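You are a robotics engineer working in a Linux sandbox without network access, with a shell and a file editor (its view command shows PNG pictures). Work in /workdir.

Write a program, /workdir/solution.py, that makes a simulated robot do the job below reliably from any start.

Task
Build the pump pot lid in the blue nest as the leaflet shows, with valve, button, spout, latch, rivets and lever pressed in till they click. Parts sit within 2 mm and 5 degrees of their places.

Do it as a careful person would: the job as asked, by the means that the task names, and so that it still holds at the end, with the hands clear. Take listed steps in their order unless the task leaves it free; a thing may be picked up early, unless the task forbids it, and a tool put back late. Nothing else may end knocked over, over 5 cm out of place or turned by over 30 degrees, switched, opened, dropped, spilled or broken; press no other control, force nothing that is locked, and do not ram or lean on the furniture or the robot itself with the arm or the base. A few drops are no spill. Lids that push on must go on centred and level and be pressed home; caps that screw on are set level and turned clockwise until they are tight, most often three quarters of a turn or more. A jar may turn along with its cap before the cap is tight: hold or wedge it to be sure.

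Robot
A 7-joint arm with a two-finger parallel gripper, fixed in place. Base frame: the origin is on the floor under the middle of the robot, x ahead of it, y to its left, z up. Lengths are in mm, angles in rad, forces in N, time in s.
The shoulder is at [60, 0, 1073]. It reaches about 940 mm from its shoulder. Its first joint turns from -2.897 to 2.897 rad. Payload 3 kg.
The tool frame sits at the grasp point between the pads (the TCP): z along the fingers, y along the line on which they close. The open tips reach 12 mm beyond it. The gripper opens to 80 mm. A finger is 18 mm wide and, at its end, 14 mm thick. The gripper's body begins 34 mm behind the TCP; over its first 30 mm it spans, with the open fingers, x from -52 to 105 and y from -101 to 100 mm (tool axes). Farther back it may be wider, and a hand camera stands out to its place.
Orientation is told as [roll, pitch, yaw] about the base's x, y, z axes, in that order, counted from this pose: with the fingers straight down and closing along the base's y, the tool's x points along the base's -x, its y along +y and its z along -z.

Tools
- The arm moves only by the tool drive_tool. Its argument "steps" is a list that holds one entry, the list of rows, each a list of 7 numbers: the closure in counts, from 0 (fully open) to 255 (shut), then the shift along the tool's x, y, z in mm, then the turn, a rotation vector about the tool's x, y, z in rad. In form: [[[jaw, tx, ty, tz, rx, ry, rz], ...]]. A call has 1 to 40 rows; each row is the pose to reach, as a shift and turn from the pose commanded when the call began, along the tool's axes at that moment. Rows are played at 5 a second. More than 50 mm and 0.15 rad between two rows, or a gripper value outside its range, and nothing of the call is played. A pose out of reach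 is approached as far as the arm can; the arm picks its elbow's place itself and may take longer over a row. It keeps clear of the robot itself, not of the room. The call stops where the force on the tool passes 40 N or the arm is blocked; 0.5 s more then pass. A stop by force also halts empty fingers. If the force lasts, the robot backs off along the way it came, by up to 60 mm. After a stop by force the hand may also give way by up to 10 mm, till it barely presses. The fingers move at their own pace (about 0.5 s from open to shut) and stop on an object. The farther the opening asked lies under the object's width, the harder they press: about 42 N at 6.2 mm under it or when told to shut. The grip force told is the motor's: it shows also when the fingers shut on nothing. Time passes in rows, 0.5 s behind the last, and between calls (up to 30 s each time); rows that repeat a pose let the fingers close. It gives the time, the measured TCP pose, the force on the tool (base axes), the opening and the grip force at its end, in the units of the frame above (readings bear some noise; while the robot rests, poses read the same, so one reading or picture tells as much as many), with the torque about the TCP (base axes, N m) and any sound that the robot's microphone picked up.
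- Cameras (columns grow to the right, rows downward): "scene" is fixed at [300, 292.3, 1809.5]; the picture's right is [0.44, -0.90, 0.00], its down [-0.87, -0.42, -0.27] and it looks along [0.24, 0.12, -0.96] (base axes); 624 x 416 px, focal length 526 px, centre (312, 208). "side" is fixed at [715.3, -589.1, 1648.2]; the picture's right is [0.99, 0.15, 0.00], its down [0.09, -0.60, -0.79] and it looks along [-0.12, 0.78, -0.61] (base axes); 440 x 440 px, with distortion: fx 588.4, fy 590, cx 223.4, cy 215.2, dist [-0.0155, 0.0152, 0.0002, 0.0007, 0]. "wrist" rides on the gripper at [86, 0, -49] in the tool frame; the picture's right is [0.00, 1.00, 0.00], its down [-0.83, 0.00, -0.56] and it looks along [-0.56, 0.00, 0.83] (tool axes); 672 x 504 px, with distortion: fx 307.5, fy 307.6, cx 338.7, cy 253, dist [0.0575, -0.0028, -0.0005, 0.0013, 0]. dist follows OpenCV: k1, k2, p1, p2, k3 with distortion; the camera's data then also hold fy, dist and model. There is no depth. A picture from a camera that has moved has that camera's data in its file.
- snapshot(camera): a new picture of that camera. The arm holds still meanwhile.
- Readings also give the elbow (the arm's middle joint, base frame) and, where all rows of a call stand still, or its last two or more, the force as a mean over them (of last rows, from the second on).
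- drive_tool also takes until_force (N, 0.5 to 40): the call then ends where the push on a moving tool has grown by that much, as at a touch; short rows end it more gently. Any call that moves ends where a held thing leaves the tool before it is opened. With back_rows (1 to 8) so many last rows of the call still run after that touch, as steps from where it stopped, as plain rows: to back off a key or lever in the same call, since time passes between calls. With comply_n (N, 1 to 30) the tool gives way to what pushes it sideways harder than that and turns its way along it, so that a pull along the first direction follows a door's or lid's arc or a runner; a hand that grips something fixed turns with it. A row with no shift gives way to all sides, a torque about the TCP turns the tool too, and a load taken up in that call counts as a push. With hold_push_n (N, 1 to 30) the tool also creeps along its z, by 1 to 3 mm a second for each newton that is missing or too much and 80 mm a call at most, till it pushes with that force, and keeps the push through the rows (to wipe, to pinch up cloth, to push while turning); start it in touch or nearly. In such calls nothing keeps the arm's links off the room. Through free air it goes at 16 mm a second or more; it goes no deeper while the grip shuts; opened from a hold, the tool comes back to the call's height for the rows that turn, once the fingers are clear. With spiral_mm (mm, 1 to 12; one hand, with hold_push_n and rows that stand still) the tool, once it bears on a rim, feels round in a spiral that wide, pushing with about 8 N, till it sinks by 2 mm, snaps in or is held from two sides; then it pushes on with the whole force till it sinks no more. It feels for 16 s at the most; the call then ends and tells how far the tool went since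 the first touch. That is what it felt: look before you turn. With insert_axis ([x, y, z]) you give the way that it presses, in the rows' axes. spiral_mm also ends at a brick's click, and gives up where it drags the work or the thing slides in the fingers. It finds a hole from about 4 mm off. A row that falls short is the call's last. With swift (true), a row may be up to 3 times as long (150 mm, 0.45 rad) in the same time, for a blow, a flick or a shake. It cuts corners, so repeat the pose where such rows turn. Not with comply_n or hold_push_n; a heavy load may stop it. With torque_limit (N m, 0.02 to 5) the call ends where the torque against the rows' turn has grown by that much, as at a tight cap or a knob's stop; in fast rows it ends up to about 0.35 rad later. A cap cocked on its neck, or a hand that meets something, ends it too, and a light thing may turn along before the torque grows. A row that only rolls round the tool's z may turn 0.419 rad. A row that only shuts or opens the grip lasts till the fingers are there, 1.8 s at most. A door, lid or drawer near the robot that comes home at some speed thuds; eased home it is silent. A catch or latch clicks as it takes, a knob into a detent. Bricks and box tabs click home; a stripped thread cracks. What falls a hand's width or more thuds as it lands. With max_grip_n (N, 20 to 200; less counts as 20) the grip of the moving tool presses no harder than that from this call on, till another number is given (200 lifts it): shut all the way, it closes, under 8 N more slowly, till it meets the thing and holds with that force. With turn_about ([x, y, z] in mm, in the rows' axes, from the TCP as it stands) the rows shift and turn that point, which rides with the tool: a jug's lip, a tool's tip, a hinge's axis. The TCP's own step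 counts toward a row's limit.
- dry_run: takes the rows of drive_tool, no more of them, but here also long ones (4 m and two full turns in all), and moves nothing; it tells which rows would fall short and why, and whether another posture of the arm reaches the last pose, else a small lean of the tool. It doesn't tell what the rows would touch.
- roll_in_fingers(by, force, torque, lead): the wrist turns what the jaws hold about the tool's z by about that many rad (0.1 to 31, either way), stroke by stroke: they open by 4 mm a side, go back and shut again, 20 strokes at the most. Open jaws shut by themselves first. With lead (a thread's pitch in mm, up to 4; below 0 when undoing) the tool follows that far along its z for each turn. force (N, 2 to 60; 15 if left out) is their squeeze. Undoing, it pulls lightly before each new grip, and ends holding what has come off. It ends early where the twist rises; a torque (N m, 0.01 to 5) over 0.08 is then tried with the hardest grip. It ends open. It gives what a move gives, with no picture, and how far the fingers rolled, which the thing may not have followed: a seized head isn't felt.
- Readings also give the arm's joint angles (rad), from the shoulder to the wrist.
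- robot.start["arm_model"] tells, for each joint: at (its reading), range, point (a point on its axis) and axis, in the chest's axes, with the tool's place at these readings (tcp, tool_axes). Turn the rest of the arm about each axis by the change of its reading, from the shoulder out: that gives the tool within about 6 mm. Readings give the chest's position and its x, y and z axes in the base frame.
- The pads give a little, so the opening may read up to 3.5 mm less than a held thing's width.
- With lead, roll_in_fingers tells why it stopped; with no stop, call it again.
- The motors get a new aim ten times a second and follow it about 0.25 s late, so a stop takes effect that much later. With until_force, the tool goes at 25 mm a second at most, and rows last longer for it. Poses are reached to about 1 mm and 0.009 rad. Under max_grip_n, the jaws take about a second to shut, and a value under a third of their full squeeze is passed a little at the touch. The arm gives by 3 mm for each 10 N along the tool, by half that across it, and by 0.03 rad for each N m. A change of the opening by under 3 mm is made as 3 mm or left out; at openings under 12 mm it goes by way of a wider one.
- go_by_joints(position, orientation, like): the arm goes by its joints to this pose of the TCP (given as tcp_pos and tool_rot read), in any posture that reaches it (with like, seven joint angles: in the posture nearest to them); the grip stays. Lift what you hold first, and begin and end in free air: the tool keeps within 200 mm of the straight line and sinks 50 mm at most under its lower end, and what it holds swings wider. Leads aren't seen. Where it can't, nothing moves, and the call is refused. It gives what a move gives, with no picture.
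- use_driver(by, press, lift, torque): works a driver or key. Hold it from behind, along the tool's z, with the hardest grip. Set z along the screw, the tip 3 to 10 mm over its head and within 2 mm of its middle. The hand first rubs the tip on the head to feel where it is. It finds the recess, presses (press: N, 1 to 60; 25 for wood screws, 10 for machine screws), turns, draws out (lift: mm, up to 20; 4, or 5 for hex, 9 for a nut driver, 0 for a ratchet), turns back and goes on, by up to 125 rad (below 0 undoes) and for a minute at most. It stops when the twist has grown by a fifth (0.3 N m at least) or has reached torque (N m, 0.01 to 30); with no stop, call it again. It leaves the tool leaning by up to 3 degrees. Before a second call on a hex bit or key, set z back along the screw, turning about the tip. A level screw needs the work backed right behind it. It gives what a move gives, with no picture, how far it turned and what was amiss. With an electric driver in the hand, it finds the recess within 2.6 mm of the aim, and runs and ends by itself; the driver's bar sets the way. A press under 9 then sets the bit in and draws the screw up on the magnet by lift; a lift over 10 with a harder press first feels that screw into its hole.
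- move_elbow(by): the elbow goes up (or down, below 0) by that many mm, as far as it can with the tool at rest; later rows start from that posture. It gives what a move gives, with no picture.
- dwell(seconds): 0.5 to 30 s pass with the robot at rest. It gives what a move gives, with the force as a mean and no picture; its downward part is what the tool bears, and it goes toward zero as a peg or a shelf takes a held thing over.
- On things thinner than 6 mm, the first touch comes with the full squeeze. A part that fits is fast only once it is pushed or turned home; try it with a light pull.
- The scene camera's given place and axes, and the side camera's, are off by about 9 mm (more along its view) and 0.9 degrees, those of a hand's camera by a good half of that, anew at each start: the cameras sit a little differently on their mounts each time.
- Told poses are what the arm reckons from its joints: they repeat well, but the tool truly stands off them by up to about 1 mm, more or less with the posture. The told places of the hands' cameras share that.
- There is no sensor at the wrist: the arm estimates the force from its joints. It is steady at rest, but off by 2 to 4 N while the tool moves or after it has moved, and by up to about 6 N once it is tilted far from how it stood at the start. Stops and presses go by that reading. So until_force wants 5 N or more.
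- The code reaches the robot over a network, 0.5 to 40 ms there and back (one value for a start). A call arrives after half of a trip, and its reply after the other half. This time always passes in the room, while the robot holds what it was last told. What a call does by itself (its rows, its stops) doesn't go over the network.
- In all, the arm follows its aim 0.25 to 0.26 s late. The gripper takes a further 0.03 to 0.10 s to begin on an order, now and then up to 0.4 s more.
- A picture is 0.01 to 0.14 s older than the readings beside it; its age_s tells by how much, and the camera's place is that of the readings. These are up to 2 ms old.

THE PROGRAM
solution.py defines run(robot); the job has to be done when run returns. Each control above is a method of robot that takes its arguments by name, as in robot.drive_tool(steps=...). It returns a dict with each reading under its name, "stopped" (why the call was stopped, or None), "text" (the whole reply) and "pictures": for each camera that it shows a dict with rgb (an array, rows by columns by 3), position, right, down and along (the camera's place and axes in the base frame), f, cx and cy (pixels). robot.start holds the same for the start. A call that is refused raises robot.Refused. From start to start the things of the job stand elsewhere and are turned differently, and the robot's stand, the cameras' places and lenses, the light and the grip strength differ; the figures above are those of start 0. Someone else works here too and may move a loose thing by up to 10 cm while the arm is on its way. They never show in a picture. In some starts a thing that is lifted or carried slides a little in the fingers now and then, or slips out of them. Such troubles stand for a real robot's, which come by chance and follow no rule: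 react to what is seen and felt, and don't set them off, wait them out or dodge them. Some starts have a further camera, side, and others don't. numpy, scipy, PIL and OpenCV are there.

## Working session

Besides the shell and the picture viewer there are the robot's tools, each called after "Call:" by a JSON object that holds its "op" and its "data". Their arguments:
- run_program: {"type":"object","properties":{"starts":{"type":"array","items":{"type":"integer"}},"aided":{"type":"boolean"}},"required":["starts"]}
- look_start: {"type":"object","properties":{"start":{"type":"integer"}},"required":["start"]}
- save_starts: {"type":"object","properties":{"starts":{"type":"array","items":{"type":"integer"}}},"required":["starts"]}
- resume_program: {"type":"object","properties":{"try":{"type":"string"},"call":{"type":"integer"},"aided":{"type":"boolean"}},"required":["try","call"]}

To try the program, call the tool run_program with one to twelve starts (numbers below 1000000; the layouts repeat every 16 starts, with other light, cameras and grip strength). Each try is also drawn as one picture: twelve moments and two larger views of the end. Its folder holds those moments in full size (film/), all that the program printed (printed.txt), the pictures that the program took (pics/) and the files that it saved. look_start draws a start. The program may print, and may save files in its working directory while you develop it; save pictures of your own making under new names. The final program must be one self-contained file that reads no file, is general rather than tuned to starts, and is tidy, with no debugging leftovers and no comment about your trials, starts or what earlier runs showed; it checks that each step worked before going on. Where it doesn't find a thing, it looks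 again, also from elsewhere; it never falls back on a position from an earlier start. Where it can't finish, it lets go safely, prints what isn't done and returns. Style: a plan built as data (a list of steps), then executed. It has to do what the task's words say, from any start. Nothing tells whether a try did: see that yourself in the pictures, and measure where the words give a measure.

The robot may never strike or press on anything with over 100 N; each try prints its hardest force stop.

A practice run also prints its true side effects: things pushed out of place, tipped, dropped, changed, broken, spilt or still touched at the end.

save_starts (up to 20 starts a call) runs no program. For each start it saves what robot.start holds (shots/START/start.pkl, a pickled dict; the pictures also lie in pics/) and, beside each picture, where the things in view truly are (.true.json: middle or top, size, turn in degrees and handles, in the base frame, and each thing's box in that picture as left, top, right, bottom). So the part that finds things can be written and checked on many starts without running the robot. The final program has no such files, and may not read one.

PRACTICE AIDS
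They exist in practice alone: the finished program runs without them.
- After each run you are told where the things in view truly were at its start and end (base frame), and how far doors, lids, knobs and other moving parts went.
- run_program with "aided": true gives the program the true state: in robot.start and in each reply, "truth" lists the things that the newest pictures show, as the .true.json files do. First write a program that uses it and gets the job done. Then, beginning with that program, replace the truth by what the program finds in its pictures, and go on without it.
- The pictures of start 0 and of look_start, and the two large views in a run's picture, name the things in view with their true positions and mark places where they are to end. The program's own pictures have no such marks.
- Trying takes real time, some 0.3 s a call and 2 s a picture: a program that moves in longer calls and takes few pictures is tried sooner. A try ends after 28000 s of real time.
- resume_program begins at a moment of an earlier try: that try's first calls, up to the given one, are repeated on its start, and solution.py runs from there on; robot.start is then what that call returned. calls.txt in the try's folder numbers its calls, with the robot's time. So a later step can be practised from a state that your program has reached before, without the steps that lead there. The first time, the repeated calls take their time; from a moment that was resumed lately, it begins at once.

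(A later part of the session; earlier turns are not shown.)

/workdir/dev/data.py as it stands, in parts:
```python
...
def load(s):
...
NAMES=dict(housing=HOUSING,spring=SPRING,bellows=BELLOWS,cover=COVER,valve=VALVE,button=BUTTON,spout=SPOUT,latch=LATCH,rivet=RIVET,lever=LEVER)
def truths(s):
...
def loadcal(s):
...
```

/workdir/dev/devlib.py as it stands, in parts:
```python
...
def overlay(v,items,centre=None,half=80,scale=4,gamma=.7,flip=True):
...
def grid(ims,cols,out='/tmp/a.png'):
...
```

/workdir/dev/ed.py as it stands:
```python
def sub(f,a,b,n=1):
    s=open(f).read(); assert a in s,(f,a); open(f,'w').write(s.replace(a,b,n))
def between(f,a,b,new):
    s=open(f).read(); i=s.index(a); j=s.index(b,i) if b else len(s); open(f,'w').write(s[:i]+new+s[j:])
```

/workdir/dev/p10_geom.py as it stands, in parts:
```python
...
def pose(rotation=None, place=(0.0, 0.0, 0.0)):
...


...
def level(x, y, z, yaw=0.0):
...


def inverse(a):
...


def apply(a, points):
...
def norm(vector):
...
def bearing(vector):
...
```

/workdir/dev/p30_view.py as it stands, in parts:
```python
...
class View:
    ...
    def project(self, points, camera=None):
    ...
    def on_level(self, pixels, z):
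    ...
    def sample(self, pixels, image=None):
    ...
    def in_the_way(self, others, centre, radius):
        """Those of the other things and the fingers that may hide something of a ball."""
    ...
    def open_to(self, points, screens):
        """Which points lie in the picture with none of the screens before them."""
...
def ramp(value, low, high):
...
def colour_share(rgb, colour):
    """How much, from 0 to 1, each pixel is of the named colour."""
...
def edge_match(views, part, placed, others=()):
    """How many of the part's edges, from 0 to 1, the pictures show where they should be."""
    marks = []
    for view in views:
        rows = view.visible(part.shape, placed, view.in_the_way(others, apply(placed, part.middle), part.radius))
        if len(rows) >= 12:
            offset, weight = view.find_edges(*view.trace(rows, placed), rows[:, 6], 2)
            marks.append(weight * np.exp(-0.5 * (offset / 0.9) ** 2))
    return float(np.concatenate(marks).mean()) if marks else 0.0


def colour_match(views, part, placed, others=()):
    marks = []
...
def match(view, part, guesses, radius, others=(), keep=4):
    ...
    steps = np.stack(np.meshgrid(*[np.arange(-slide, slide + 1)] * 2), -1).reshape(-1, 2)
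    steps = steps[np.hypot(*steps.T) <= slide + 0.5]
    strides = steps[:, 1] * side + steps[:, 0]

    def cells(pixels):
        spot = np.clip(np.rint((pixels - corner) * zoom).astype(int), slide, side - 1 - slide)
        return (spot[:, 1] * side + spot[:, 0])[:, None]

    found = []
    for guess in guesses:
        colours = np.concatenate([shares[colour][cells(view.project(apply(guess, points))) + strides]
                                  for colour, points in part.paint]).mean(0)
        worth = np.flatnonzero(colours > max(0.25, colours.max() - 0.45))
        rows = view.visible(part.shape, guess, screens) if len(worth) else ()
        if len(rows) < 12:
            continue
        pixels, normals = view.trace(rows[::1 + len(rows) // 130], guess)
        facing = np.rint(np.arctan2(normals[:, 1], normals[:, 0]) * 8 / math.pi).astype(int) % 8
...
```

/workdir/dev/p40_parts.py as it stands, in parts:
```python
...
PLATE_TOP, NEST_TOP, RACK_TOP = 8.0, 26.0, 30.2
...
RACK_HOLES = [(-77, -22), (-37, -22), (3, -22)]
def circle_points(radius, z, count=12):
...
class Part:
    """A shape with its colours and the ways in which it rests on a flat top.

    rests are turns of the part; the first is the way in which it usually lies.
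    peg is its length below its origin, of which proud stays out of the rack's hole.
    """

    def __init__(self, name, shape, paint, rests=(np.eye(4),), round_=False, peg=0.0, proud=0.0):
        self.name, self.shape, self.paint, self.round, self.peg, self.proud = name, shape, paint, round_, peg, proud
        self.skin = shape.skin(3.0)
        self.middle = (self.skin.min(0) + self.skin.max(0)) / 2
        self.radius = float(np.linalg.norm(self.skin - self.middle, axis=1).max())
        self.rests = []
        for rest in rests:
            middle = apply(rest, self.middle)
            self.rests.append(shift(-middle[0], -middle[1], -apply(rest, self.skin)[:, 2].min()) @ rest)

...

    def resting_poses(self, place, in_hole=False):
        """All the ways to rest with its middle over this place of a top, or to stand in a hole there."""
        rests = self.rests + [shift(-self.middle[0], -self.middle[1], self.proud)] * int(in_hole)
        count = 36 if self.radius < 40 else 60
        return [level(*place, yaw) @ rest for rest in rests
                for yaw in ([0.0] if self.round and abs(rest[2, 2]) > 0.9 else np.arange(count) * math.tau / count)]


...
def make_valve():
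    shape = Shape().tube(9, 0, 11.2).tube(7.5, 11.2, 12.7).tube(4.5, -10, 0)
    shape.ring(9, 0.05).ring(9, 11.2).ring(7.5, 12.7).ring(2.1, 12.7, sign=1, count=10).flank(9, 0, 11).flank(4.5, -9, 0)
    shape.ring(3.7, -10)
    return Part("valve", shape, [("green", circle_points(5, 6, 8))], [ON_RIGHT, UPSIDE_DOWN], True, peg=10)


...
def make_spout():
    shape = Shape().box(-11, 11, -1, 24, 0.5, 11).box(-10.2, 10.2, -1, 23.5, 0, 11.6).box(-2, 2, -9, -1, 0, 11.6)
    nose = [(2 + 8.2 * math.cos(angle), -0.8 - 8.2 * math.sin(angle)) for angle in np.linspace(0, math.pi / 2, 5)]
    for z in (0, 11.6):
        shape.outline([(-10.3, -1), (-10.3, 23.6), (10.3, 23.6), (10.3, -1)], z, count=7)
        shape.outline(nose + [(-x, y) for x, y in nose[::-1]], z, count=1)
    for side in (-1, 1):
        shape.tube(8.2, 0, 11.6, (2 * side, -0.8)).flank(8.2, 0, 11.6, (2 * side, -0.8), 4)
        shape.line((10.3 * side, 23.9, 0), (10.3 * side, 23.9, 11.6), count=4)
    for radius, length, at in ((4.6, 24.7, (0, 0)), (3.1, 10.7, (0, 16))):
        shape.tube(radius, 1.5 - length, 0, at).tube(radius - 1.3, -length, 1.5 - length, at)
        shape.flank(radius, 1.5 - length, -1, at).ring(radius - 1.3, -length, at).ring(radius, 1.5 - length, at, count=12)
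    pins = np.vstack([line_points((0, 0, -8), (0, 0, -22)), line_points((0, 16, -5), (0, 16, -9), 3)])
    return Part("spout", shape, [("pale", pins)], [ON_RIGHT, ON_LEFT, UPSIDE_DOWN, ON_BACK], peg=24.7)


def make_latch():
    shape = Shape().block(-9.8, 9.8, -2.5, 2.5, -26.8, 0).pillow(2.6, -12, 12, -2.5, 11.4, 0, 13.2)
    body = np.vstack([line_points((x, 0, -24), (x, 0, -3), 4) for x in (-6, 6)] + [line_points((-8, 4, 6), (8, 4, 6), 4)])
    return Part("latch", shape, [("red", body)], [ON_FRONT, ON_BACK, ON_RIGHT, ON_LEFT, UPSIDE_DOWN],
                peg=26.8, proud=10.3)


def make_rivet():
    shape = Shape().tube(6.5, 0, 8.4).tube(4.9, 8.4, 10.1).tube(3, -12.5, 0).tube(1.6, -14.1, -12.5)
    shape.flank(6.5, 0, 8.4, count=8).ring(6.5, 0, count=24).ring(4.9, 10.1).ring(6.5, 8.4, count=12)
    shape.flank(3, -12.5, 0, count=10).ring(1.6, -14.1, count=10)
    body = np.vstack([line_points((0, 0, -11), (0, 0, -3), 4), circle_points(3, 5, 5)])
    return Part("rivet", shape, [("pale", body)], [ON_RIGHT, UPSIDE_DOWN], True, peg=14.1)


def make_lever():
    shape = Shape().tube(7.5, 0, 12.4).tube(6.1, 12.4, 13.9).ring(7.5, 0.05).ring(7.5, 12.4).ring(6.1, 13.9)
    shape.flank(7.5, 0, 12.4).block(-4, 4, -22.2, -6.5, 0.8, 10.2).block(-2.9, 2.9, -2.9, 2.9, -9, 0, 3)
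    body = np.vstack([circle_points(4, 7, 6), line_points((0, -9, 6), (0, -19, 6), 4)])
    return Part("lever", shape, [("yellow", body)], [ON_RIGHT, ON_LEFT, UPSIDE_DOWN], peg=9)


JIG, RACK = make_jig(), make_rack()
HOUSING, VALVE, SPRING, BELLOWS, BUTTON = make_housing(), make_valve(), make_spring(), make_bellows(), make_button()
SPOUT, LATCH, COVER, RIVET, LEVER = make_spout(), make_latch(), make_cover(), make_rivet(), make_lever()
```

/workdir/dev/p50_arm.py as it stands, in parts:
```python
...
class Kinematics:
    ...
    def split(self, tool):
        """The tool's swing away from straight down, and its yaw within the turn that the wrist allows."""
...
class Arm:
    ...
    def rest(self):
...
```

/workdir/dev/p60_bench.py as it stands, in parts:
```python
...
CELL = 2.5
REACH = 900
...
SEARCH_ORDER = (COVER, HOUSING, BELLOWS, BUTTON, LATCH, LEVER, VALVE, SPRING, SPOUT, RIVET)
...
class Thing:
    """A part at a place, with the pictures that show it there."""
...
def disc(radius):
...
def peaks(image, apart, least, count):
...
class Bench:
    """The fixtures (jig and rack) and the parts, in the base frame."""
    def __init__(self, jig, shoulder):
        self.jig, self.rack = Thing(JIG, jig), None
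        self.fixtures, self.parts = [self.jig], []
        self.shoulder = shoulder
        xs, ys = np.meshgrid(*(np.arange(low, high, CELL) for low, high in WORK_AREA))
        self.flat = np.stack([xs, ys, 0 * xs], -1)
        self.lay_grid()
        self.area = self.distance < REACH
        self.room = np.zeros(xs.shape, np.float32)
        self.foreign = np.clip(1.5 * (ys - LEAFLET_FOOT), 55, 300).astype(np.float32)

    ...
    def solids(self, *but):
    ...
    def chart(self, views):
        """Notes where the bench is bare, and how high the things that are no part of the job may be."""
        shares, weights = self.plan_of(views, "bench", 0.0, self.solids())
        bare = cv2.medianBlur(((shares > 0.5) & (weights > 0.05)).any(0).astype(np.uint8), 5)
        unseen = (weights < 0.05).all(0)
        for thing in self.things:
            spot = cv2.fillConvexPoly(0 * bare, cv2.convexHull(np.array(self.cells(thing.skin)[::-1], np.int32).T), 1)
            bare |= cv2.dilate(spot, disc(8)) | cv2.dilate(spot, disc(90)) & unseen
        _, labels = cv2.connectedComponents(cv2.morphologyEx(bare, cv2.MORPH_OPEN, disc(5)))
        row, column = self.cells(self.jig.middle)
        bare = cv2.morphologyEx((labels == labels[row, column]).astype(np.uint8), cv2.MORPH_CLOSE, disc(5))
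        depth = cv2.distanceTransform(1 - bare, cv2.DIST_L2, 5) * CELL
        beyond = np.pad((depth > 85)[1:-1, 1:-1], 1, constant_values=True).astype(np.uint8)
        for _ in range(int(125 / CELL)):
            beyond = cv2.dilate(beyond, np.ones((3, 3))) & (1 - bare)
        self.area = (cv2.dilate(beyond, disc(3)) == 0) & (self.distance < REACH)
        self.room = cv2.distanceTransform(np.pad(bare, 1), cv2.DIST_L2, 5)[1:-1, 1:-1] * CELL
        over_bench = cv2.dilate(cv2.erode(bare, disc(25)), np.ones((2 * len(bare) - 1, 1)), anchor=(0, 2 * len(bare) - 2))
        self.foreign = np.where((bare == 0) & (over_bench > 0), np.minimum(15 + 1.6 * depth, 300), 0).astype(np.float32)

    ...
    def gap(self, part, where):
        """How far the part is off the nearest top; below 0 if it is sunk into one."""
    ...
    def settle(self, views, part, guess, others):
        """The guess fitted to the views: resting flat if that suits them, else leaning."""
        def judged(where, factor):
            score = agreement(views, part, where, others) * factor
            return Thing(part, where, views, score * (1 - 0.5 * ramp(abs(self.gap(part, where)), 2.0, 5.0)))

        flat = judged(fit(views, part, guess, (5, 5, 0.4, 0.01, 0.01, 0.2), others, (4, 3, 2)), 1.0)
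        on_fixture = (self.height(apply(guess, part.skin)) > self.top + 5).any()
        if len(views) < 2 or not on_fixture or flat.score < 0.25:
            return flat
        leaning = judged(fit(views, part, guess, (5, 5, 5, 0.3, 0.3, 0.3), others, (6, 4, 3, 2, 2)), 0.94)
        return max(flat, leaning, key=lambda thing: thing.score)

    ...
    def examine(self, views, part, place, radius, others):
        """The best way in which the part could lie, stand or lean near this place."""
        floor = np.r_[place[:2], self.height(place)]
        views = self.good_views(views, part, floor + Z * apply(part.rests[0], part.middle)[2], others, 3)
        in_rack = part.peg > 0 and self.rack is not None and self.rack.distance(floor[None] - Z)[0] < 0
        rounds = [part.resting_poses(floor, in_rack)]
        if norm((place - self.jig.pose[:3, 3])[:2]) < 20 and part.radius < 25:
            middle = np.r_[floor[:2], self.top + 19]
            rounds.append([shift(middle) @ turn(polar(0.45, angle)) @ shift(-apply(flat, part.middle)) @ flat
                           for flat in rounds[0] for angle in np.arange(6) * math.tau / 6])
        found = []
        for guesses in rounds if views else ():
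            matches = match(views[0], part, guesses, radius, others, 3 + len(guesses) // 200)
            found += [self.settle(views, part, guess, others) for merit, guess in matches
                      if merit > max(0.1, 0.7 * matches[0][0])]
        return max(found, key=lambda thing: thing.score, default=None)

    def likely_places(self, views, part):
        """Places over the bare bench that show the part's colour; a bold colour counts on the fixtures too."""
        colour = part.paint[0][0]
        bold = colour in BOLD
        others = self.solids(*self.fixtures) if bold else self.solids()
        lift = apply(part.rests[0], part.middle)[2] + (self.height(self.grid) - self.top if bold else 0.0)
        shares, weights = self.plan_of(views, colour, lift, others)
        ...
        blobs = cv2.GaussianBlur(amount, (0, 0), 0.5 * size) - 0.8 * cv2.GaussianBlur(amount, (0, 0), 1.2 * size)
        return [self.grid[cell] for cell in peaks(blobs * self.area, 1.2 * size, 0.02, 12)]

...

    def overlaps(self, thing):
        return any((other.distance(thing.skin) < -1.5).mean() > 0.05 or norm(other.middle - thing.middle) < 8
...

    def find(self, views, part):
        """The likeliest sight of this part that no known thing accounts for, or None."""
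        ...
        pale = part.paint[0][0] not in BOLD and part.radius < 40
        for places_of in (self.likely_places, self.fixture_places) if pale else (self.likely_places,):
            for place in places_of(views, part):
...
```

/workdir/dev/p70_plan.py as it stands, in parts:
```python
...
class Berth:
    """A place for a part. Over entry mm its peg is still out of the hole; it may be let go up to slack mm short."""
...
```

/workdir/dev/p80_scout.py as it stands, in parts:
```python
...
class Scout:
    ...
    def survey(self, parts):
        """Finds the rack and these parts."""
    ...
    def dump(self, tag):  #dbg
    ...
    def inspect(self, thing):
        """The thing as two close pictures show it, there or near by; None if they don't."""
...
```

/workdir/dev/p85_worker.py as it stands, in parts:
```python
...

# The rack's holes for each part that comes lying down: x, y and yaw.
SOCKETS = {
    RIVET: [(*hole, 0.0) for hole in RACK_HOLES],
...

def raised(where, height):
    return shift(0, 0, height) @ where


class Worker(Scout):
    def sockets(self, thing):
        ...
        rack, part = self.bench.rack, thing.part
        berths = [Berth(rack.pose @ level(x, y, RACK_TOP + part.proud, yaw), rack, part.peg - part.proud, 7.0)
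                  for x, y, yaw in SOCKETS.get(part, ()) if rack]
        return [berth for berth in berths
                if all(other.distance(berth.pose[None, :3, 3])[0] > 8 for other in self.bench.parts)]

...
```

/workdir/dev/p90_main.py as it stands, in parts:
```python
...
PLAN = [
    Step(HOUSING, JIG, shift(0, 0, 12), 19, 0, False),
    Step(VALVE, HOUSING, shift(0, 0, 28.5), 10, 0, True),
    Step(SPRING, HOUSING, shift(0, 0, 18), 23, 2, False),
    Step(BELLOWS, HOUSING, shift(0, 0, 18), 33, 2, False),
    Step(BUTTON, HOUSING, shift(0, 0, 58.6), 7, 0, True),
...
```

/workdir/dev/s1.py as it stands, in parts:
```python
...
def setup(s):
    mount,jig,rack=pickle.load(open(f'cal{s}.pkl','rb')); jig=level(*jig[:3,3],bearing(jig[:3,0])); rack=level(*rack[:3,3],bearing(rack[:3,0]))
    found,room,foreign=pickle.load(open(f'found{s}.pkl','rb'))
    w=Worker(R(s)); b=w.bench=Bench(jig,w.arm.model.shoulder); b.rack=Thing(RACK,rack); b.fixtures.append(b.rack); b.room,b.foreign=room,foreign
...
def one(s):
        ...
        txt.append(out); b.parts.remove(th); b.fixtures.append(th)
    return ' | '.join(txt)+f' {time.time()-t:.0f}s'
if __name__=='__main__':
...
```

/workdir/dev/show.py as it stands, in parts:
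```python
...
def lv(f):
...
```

```bash
cd /workdir/runs; awk '/SEATED button/{f=1} f' 010_start5/say.txt | grep -v -E "hover|base|grip" | cut -c1-170 | tail -28; grep -n -E "reach|block|stopped" 010_start5/log.txt | grep -v touch | cut -c1-300; echo; tail -12 010_start11/say.txt | cut -c1-170; grep -n -E "reach|block|stopped" 010_start11/log.txt | grep -v touch | cut -c1-300; grep -B2 -A1 TROUBLE 010_start10/say.txt
```

```text
 SEATED button 42 0.62 [0.3 -.06 0.2] tilt 0.81 yaw 0.00 click 1 err [-0.2 -1.5 0.4]
inspect latch 44 [0.86] [-0.2 -0.5 -0.2] err [.10 -1.0 .10]
 move 0.28 w 24 lean 0 0 short 0.00 ASIDE
 load 47 0.72 [0.3 -.11 0.2] [.00 -.00 -.00] err [-.00 -1.7 0.3]
 down [-.14 0.3 -0.2] [1.3 -1.0 5.1] []
inspect latch 48 [0.91] [0.5 -2.0 .00] err [-0.3 -1.6 0.3]
 move 2.48 w 24 lean 45 -45 short 0.00 RACK
 load 51 0.90 [.05 0.4 -.09] [.00 .02 -.00] err [0.2 -0.6 0.5]
 down [.06 -0.6 0.5] [0.3 1.0 6.7] []
inspect latch 52 [0.92] [0.5 -.06 -0.3] err [.10 -0.3 -0.3]
 move 0.10 w 24 lean 0 0 short 0.00 SEAT
 load 55 0.81 [0.2 -0.2 .00] [-.00 -.01 -.00] err [-0.2 -2.0 -0.6]
 down [0.9 .14 0.2] [-0.2 .00 2.9] []
   pushing 9.40 1.80 [1.9 -1.4 16.2] ['heard: snap']
 pressed -1.08
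 SEATED latch 56 0.74 [-.09 0.5 -0.9] tilt 2.27 yaw 0.67 click 1 err [.10 -2.4 -0.5]
inspect spout 58 [0.72] [-0.3 -0.2 -0.3] err [-0.2 -0.6 0.2]
 move 0.25 w 33 lean 10 10 short 0.00 ASIDE
 load 61 0.74 [.05 .03 -0.2] [.00 -.00 -.00] err [-0.3 -0.9 0.3]
 down [-.05 0.5 -0.4] [1.1 1.7 2.4] []
inspect spout 62 [0.69] [.07 -.11 -0.3] err [.10 -1.4 -.00]
 move 2.75 w 33 lean -25 65 short 6.07 RACK
 load 65 0.70 [.06 -.04 -.09] [.00 -.00 -.00] err [0.3 -0.5 -0.8]
 down [0.4 0.2 6.1] [-.10 2.3 2.5] []
inspect spout 66 [0.0, 0.13, 0.41] [-11.9 -164.9 -19.1] err [-7.9 -171.3 -12.7]
search spout 0.41
inspect spout 70 [0.15, 0.18, 0.6] [145.7 311.7 -18.7] err [-40.3 516.4 -12.7]
inspect spout 72 [0.16, 0.35, 0.54] [-173.9 27.0 .03] err [-216.4 524.3 -12.7]
85:161.1 [316.5 586.7 868.5] [1.1, 0.4, -0.9] 3.2 ['stopped in row 5: the held thing left the tool; the commanded pose is now the measured one']

 base 0.94 [0.4 0.4 0.2 .00 .00 -.00]
 down [-0.6 -0.4 4.6] [.10 0.2 1.1] []
inspect spout 66 [0.0, 0.13, 0.66] [33.3 -157.6 -19.3] err [26.0 -172.3 -13.5]
inspect spout 68 [0.0, 0.05, None] [-1.7 5.8 0.5] err [20.1 -161.4 -6.4]
search spout 0.48
inspect spout 72 [0.04, 0.34, None] [2.3 30.0 0.6] err [75.4 420.5 -6.3]
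search spout 0.44
inspect spout 78 [0.27, 0.15, 0.57] [196.5 210.4 -8.0] err [-8.6 450.2 -13.4]
inspect spout 80 [0.03, 0.25, 0.4] [64.6 -15.5 12.9] err [49.9 429.3 -8.0]
search spout 0.66
inspect spout 86 [0.06, 0.35, 0.52] [-122.9 112.8 0.6] err [48.9 430.0 -6.3]
inspect spout 88 [0.17, 0.38, None] [8.2 -5.1 12.6] err [57.3 423.5 -7.8]
32:83.6 [222.2 674.3 861.1] [1.0, -0.3, 0.2] 0.0 ['stopped in row 4: the held thing left the tool; the commanded pose is now the measured one']
 move 0.08 w 33 lean -1 0 short 0.30 SEAT
 hover 23 0.00 [.00 .00 .00]
TROUBLE the spring isn't where it was
inspect spring 24 [0.0, None, 0.57] [1.8 -58.7 -0.4] err [0.2 0.3 -0.3]
```

```bash
cd /workdir/dev; export OMP_NUM_THREADS=1; cat > st.py <<'E'
from show import *
class R:
    def __init__(s,start): s.start=start
def restore(run,tag='end'):
    run=glob.glob(f'/workdir/runs/{run}')[0]; d=pickle.load(open(f'{run}/state_{tag}.pkl','rb'))
    w=Worker(R(d['start'])); b=w.bench=Bench(d['jig'],w.arm.model.shoulder); b.room,b.foreign,b.area=d['room'],d['foreign'],d['area']; w.mount=d['mount']; w.arm.told=d['at']
    b.fixtures+=[Thing(NAMES[n],p) for n,p in d['fixtures'][1:]]; b.rack=next((t for t in b.fixtures if t.part is RACK),None); b.parts=[Thing(NAMES[n],p) for n,p in d['parts']]
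    w.views=[lv(f) for f in sorted(glob.glob(run+'/v*survey.pkl'))]
    return w,b
def chart(b):
    im=np.dstack([b.area*80,np.minimum(b.room*3,255),np.minimum(b.foreign*2,255)]).astype(np.uint8)
    for th in b.things: im[b.cells(th.skin)]=255
    return np.ascontiguousarray(im[::-1])
if __name__=='__main__':
    grid([chart(restore(r,'survey')[1]) for r in sys.argv[1:]],2)
E
python st.py 010_start0 010_start10 010_start5 010_start11
```

```text
(no output)
```

View /tmp/a.png

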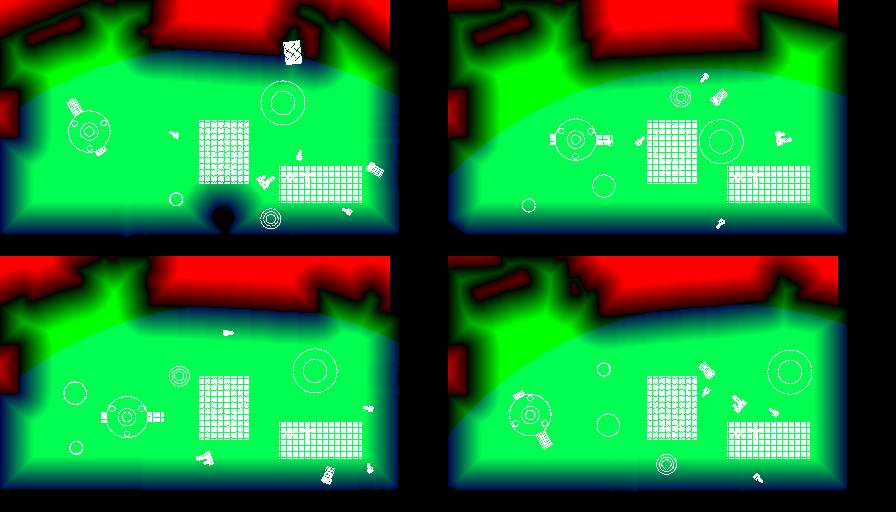

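```bash
cd /workdir/dev; export OMP_NUM_THREADS=1; sed -n 80,92p ../runs/010_start5/log.txt | cut -c1-100;  grep -B5 -A7 TROUBLE ../runs/010_start5/say.txt | cut -c1-150;  grep -B3 -A3 TROUBLE ../runs/010_start11/say.txt | cut -c1-150; python - <<'E'
from show import *
ims=[]
for r in ('010_start5','010_start11'):
  for x in ('066','067'):
    v=lv(f'/workdir/runs/{r}/v{x}inspect.pkl'); ims.append(overlay(v,[],v.centre,45,3.4))
grid(ims,4,'/tmp/b.png')
E
```

```text
154.3 [160.6 667.3 785.9] [0.9, -0.6, -0.3] 39.6 []
155.6 [159.9 666.1 777.4] [1.2, -0.2, 0.3] 39.6 []
156.6 [159.8 666.3 777.5] [1.1, -0.2, 0.3] 33.2 []
158.3 [159.6 667.  807. ] [1.5, 0.5, -0.4] 33.2 []
159.3 [159.4 666.1 867.6] [0.2, 0.4, 0.7] 33.2 []
161.1 [316.5 586.7 868.5] [1.1, 0.4, -0.9] 3.2 ['stopped in row 5: the held thing left the tool; the
162.1 [316.4 586.4 868.5] [1.2, 0.1, -0.9] 40.0 []
164.0 [316.2 586.5 903.7] [0.2, 0.9, -0.1] 40.0 []
166.0 [285.2 618.8 850.2] [1.1, 0.2, 1.1] 40.0 []
166.7 [284.9 618.5 849.6] [1.5, 0.0, 1.0] 40.0 []
168.6 [323.  579.6 860.9] [1.7, 0.5, -0.6] 40.0 []
169.4 [323.1 579.6 860.7] [1.4, 0.2, -0.3] 40.0 []
171.8 [211.6 642.  849.9] [2.3, -0.4, 0.1] 40.0 []
 SEATED valve 19 0.60 [-0.4 -.03 -0.3] tilt 1.14 yaw 0.00 click 1 err [0.3 -1.0 -.10]
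inspect spring 21 [0.61, 0.6, 0.6] [-0.5 0.2 -.12] err [-0.4 -0.9 .10]
 move 0.05 w 33 lean -1 0 short 0.30 SEAT
 hover 23 0.66 [.10 -.07 -0.2]
 grip 33.20 33 [-0.2 -0.6 .11]
TROUBLE the hand was held up on its way
inspect spring 24 [0.0, 0.01, 0.75] [-70.9 28.5 -0.2] err [-0.5 -0.6 .10]
inspect spring 26 [0.62, 0.61, 0.61] [-.06 -.12 -.14] err [-0.5 -0.9 -.00]
 move 0.06 w 33 lean -1 0 short 0.30 SEAT
 hover 28 0.67 [-.07 -.08 -.09]
 grip 33.20 33 [-.07 -0.8 -0.2]
 load 29 0.62 [-0.6 0.2 0.3] [-.00 -.02 -.00] err [-0.9 -0.9 -0.3]
 base 0.75 [-0.4 -0.3 .15 .00 -.00 .01]
 move 0.04 w 3.00 lean 0 0 short 0.00 SEAT
 hover 11 0.81 [-.04 .10 0.5]
 grip 2.30 3.00 [0.2 0.7 -0.2]
TROUBLE the hand was held up on its way
inspect housing 12 [0.03, 0.07, 0.76] [-46.7 54.3 .12] err [-0.7 -0.3 -0.3]
inspect housing 14 [0.74] [-0.2 0.2 -0.2] err [-1.0 -.00 -0.5]
 move 0.04 w 3.00 lean 0 0 short 0.00 SEAT
```

```bash
cd /workdir/dev; export OMP_NUM_THREADS=1; python - <<'E'
from ed import *
sub('p40_parts.py','''    peg is its length below its origin, of which proud stays out of the rack's hole.
''','''    peg is its length below its origin, of which proud stays out of the rack; holes are x, y and yaw there.
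''')
sub('p40_parts.py','''round_=False, peg=0.0, proud=0.0):
        self.name, self.shape, self.paint, self.round, self.peg, self.proud = name, shape, paint, round_, peg, proud
''','''round_=False, peg=0.0, proud=0.0, holes=()):
        self.name, self.shape, self.paint, self.round, self.peg, self.proud = name, shape, paint, round_, peg, proud
        self.sockets = [level(x, y, RACK_TOP + proud, yaw) for x, y, yaw in holes]
''')
between('p40_parts.py','    def resting_poses','\n\nUPRIGHT','''    def resting_poses(self, place):
        """All the ways to rest with its middle over this place of a top."""
        count = 36 if self.radius < 40 else 60
        return [level(*place, yaw) @ rest for rest in self.rests
                for yaw in ([0.0] if self.round and abs(rest[2, 2]) > 0.9 else np.arange(count) * math.tau / count)]
''')
sub('p40_parts.py','True, peg=10)','True,\n                peg=10, holes=[(-77.2, 18.2, 0)])')
sub('p40_parts.py','True, peg=14.1)','True,\n                peg=14.1, holes=[(*hole, 0) for hole in RACK_HOLES])')
sub('p40_parts.py','ON_BACK], peg=24.7)','ON_BACK],\n                peg=24.7, holes=[(71, -12, 0)])')
sub('p40_parts.py','proud=10.3)','proud=10.3, holes=[(17, 20, 0), (17, 20, math.pi)])')
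sub('p40_parts.py','UPSIDE_DOWN], peg=9)','UPSIDE_DOWN],\n                peg=9, holes=[(-33.1, 24.2, k * math.pi / 2) for k in range(4)])')
between('p85_worker.py',"\n# The rack's holes",'\n\ndef raised','')
between('p85_worker.py','        berths = [Berth(rack.pose @ level','        return [berth','''        berths = [Berth(rack.pose @ socket, rack, part.peg - part.proud, 7.0) for socket in part.sockets if rack]
''')
sub('p30_view.py','''    return float(np.concatenate(marks).mean()) if marks else 0.0


def agreement''','''    return float(np.concatenate(marks).mean()) if marks else 0.9


def bench_around(views, part, placed, others):
    """How much, from 0 to 1, of what lies round the part is bare bench, known things aside."""
    marks = [np.ones(2)]
    for view in views:
        pixels = view.project(apply(placed, part.skin))
        centre = (pixels.min(0) + pixels.max(0)) / 2
        ways = circle_points(1, 0, 24)[:, :2]
        ring = centre + ways * (((pixels - centre) @ ways.T).max(0) + 6)[:, None]
        points = view.on_level(ring, apply(placed, part.skin)[:, 2].min() + 1)
        seen = view.open_to(points - 0.5 * Z, view.in_the_way(others, apply(placed, part.middle), 2 * part.radius + 20))
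        marks.append(colour_share(view.sample(ring, view.rgb), "bench")[seen])
    return float(np.concatenate(marks).mean())


def agreement''')
sub('p60_bench.py','''        self.room = np.zeros(xs.shape, np.float32)
''','''        self.room = self.bare = np.zeros(xs.shape, np.float32)
''')
between('p60_bench.py','        beyond = np.pad(','        self.room = cv2','''        outline = cv2.fillConvexPoly(0 * bare, cv2.convexHull(cv2.findNonZero(bare)), 1)
        self.area, self.bare = (outline > 0) & (self.distance < REACH), bare.astype(np.float32)
''')
sub('p60_bench.py','''        return [self.grid[cell] for cell in peaks(blobs * self.area, 1.2 * size, 0.02, 12)]''','''        open_ground = ramp(cv2.GaussianBlur(self.bare, (0, 0), size + 8), 0.25, 0.5)
        return [self.grid[cell] for cell in peaks(blobs * open_ground * self.area, 1.2 * size, 0.015, 12)]''')
between('p60_bench.py','        def judged(','        flat = judged','''        def judged(where, factor):
            score = agreement(views, part, where, others) * factor * (1 - 0.5 * ramp(abs(self.gap(part, where)), 2.0, 5.0))
            if score > 0.3 and apply(where, part.skin)[:, 2].min() < self.top + 3 and self.gap(part, where) > -2:
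                score *= ramp(bench_around(views, part, where, others), 0.0, 0.45)
            return Thing(part, where, views, score)

''')
between('p60_bench.py','        in_rack = part.peg','        if norm((place','''        rounds = [part.resting_poses(floor)]
''')
sub('p60_bench.py','''        found = []
        for guesses in rounds if views else ():''','''        sockets = [self.rack.pose @ socket for socket in part.sockets if self.rack]
        found = [self.settle(views, part, socket, others) for socket in sockets if norm((socket[:3, 3] - place)[:2]) < 25]
        for guesses in rounds if views else ():''')
sub('p60_bench.py','''    def overlaps(''','''    def socket_places(self, _, part):
        return [apply(self.rack.pose, socket[:3, 3]) for socket in part.sockets if self.rack]

    def overlaps(''')
sub('p60_bench.py','''        for places_of in (self.likely_places, self.fixture_places) if pale else (self.likely_places,):''','''        for places_of in (self.likely_places, self.socket_places, self.fixture_places)[:3 if pale else 1]:''')
E
cat > d1.py <<'E'
from st import *
from multiprocessing import Pool
def one(s):
    t=time.time()
    if s.isdigit():
        s=int(s); vs,jig,rack=loadcal(s); views=[v for v in vs if v.tag in('cal','sur','rack')]
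    else:
        w,b=restore(s,'survey'); views=w.views; jig=b.jig.pose; s=int(s.split('start')[1])%16
    b=Bench(jig,np.array([60,0,1073.])); b.chart(views); b.rack=r=b.find(views,RACK); b.fixtures.append(r); r.pose=level(*r.pose[:2,3],b.top,bearing(r.pose[:3,0])); txt=[]; tr=truths(s)
    for part in sorted([st.part for st in PLAN],key=SEARCH_ORDER.index):
        th=b.find(views,part)
        if th is None: txt.append('MISSING '+part.name); continue
        b.parts.append(th); e=min(norm(c-th.middle) for p,c,_ in tr if p is part)
        txt.append(f'{part.name[:2]}{th.score*100:.0f}'+(f' E{e:.0f}' if e>3 else ''))
    b.chart(views)
    pickle.dump(([(th.part.name,th.pose) for th in b.parts],b.room,b.foreign),open(f'found{s}.pkl','wb'))
    return ' '.join(txt)+f' {time.time()-t:.0f}s',chart(b)
if __name__=='__main__':
    S=sys.argv[1:] or [str(k) for k in range(16)]
    R=Pool(2).map(one,S,1)
    for s,r in zip(S,R): print(s,r[0])
    grid([r[1] for r in R],4)
E
python d1.py 010_start0 010_start10 010_start5 010_start11; python d1.py
```

```text
010_start0 co83 ho74 be81 bu77 la77 le77 va67 sp64 sp74 ri86 ri87 ri85 25s
010_start10 co78 ho74 be84 bu82 la83 le80 va72 sp76 sp78 ri87 ri85 ri84 12s
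010_start5 co75 ho68 be69 bu75 la83 le74 va71 sp77 sp79 ri85 ri85 ri84 19s
010_start11 co82 ho69 be86 bu71 la72 le77 va69 sp73 sp73 ri84 ri83 ri86 12s
0 co83 ho75 be81 bu78 la80 le82 va70 sp65 sp75 ri88 ri87 ri86 26s
1 co66 ho62 be74 bu72 la72 le78 va71 sp85 sp70 ri80 ri79 ri75 17s
2 co86 ho78 be80 bu81 la80 le86 va72 sp60 sp79 ri88 ri80 ri87 30s
3 co88 ho74 be84 bu75 la85 le78 va71 sp41 E501 sp47 E160 ri86 ri86 ri87 39s
4 co85 ho76 be87 bu65 la77 le80 va77 sp69 sp77 ri87 ri82 ri73 33s
5 co73 ho64 be68 bu72 la82 le79 va74 sp76 sp79 ri86 ri86 ri82 26s
6 co88 ho72 be74 bu65 la82 le80 va68 MISSING spring sp43 E400 ri85 ri84 ri77 49s
7 co85 ho82 be81 bu79 la85 le79 va76 MISSING spring sp40 E392 ri89 ri77 ri80 47s
8 co69 ho60 be70 bu54 la65 le76 va70 sp65 sp73 ri80 ri79 ri64 50s
9 co88 ho81 be82 bu82 la82 le80 va76 MISSING spring sp43 E430 ri85 ri87 ri87 39s
10 co80 ho66 be81 bu80 la83 le82 va77 sp77 sp80 ri87 ri83 ri78 15s
11 co86 ho69 be86 bu72 la73 le79 va71 sp80 sp75 ri84 ri85 ri85 14s
12 co58 ho78 be86 bu70 la78 le81 va79 sp67 sp77 ri85 ri84 ri83 21s
13 co71 ho69 be85 bu65 la77 le82 va77 sp42 E396 sp49 E238 ri83 ri79 ri84 42s
14 co81 ho75 be77 bu65 la73 le80 va77 sp66 sp76 ri86 ri86 ri64 34s
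15 co87 ho80 be88 bu72 la85 le82 va71 sp40 E343 sp79 ri85 ri82 ri78 26s
```

```bash
cd /workdir/dev; export OMP_NUM_THREADS=1; cat > d2.py <<'E'
from st import *
ims=[]
for s in (3,6,7,9,13,15):
    vs,jig,rack=loadcal(s); views=[v for v in vs if v.tag in('cal','sur','rack')]
    b=Bench(jig,np.array([60,0,1073.])); b.chart(views); b.rack=Thing(RACK,rack); b.fixtures.append(b.rack)
    b.parts=[Thing(NAMES[n],p) for n,p in pickle.load(open(f'found{s}.pkl','rb'))[0] if n not in('spring','spout','rivet')]
    im=chart(b)
    for part in (SPRING,SPOUT):
        c=[c for p,c,_ in truths(s) if p is part][0]; L=b.likely_places(views,part)
        th=b.examine(views,part,c,0.5*part.radius+5,b.solids())
        print(s,part.name,apply(inverse(jig),c).round(),[round(norm((l-c)[:2])) for l in L],th and round(th.score,2))
        for l in L: r,cc=b.cells(l); cv2.circle(im,(int(cc),len(im)-1-int(r)),5 if part is SPRING else 3,(255,0,255) if part is SPRING else (255,255,0),1)
    ims.append(im)
grid(ims,3)
E
python d2.py
```

```text
3 spring [  15. -173.   16.] [460, 448, 443, 456, 435, 427, 436, 437, 487, 326, 419, 418] 0.71
3 spout [210.  89.  11.] [156, 379, 399, 351, 407, 158, 322, 258, 174, 233, 191, 213] 0.77
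6 spring [-219. -137.   17.] [374, 571, 380, 384, 549, 389, 722, 666, 310, 424, 694, 529] 0.77
6 spout [  95. -158.   12.] [420, 467, 449, 433, 401, 401, 395, 413, 389, 388, 423, 481] 0.75
7 spring [-91. 138.  16.] [305, 439, 114, 278, 671, 579, 533, 94, 78, 236, 70, 414] 0.68
7 spout [ 189. -176.   11.] [396, 538, 488, 510, 357, 739, 396, 568, 468, 432, 389, 400] 0.8
9 spring [-329. -132.   15.] [621, 384, 369, 390, 838, 776, 598, 404, 341, 451, 416, 558] 0.75
9 spout [  14. -167.   10.] [429, 424, 410, 493, 381, 398, 436, 386, 380, 407, 382, 394] 0.74
13 spring [ 115. -195.   16.] [467, 392, 383, 418, 453, 437, 482, 485, 347, 381, 406, 426] 0.66
13 spout [ 0. -4. 21.] [269, 531, 243, 298, 217, 243, 229, 210, 219, 213, 207, 260] 0.19
15 spring [-99.  36.  16.] [334, 145, 563, 638, 312, 355, 153, 142, 283, 204, 257, 348] 0.73
15 spout [ 180. -169.   11.] [482, 442, 416, 464, 416, 413, 420, 513, 323, 412, 282, 411] 0.79
```

View /tmp/a.png

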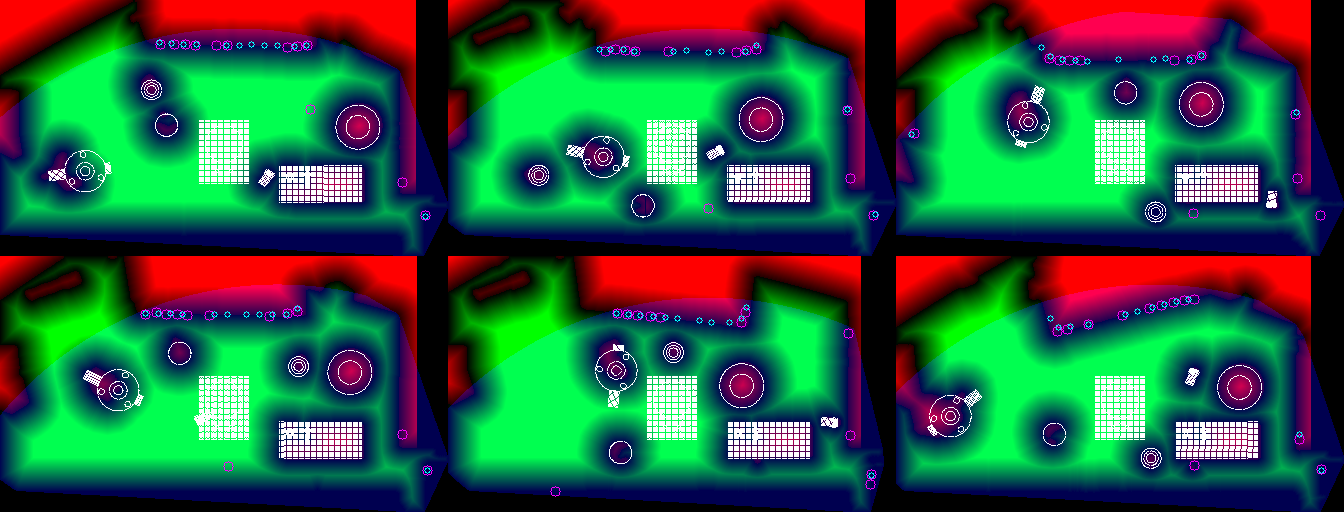

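```bash
cd /workdir/dev; export OMP_NUM_THREADS=1; python - <<'E'
from ed import *
between('p60_bench.py','        outline = cv2.fillConvexPoly','        self.room = cv2','''        beyond = cv2.distanceTransform((depth < 70).astype(np.uint8), cv2.DIST_L2, 5) * CELL < 80
        self.area = ~beyond & (cv2.morphologyEx(bare, cv2.MORPH_CLOSE, disc(70)) > 0) & (self.distance < REACH)
''')
sub('p60_bench.py','self.room = self.bare = ','self.room = ')
sub('p60_bench.py','''        open_ground = ramp(cv2.GaussianBlur(self.bare, (0, 0), size + 8), 0.25, 0.5)
        return [self.grid[cell] for cell in peaks(blobs * open_ground * self.area, 1.2 * size, 0.015, 12)]''','''        return [self.grid[cell] for cell in peaks(blobs * self.area, 1.2 * size, 0.012, 12)]''')
sub('p60_bench.py','~beyond & (cv2.morphologyEx(bare, cv2.MORPH_CLOSE, disc(70)) > 0) & (self.distance < REACH)','~beyond & (cv2.fillConvexPoly(0 * bare, cv2.convexHull(cv2.findNonZero(wide)), 1) > 0) & (self.distance < REACH)')
sub('p60_bench.py','        beyond = cv2.dist','        wide = cv2.dilate(cv2.erode(bare, disc(25), borderValue=0), disc(25))\n        beyond = cv2.dist')
sub('p60_bench.py','cv2.dilate(cv2.erode(bare, disc(25)), np.ones((2','cv2.dilate(cv2.erode(wide, disc(25)), np.ones((2')
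E
python d2.py
```

```text
3 spring [  15. -173.   16.] [477, 326, 585, 299, 426, 398, 2, 475, 275, 324, 169, 218] 0.71
3 spout [210.  89.  11.] [386, 5, 561, 406, 330, 720, 278, 430, 455, 264, 133, 418] 0.77
6 spring [-219. -137.   17.] [310, 365, 335, 715, 567, 657, 632, 714, 550, 606, 5, 364] 0.77
6 spout [  95. -158.   12.] [471, 5, 635, 406, 403, 316, 311, 258, 278, 402, 349, 450] 0.75
7 spring [-91. 138.  16.] [439, 114, 414, 662, 614, 308, 465, 2, 583, 677, 421, 168] 0.68
7 spout [ 189. -176.   11.] [739, 534, 4, 384, 422, 313, 301, 85, 766, 592, 305, 316] 0.8
9 spring [-329. -132.   15.] [622, 825, 341, 8, 824, 765, 744, 829, 17, 204, 467, 362] 0.75
9 spout [  14. -167.   10.] [417, 481, 5, 351, 418, 479, 221, 222, 142, 484, 437, 492] 0.74
13 spring [ 115. -195.   16.] [383, 211, 396, 272, 424, 297, 449, 0, 119, 186, 476, 372] 0.66
13 spout [ 0. -4. 21.] [261, 226, 468, 522, 438, 323, 339, 190, 461, 536, 515, 493] 0.19
15 spring [-99.  36.  16.] [140, 624, 348, 557, 436, 129, 502, 576, 552, 4, 635, 184] 0.73
15 spout [ 180. -169.   11.] [477, 3, 312, 346, 454, 259, 344, 311, 168, 264, 253, 201] 0.79
```

```bash
cd /workdir; ls; ls dev; wc -l dev/p*.py; cat dev/build.sh
```

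```text
dev
pics
runs
shots
solution.py
start0
base.py
build.sh
c1.py
cal0.pkl
cal1.pkl
cal10.pkl
cal11.pkl
cal12.pkl
cal13.pkl
cal14.pkl
cal15.pkl
cal2.pkl
cal3.pkl
cal4.pkl
cal5.pkl
cal6.pkl
cal7.pkl
cal8.pkl
cal9.pkl
cam.py
d1.py
d2.py
data.py
devlib.py
ed.py
found0.pkl
found1.pkl
found10.pkl
found11.pkl
found12.pkl
found13.pkl
found14.pkl
found15.pkl
found2.pkl
found3.pkl
found4.pkl
found5.pkl
found6.pkl
found7.pkl
found8.pkl
found9.pkl
g1.py
g2.py
gt0.pkl
gt1.pkl
gt10.pkl
gt11.pkl
gt12.pkl
gt13.pkl
gt14.pkl
gt15.pkl
gt2.pkl
gt3.pkl
gt4.pkl
gt5.pkl
gt6.pkl
gt7.pkl
gt8.pkl
gt9.pkl
k1.py
k2.py
m1.py
m2.py
m3.py
m4.py
m5.py
m6.py
m7.py
meas.py
mont.py
p10_geom.py
p20_shape.py
p30_view.py
p40_parts.py
p50_arm.py
p60_bench.py
p7.pkl
p70_plan.py
p80_scout.py
p85_worker.py
p90_main.py
s1.py
show.py
st.py
t1.py
t2.py
t3.py
tail_collect.py
   85 dev/p10_geom.py
  173 dev/p20_shape.py
  294 dev/p30_view.py
  175 dev/p40_parts.py
  191 dev/p50_arm.py
  215 dev/p60_bench.py
  233 dev/p70_plan.py
  214 dev/p80_scout.py
  184 dev/p85_worker.py
   45 dev/p90_main.py
 1809 total
#!/bin/bash
# usage: build.sh tail.py
cd /workdir/dev
cat p[0-9][0-9]_*.py "$@" > ../solution.py
python -c "compile(open('/workdir/solution.py').read(),'s','exec')" && wc -l ../solution.py
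```

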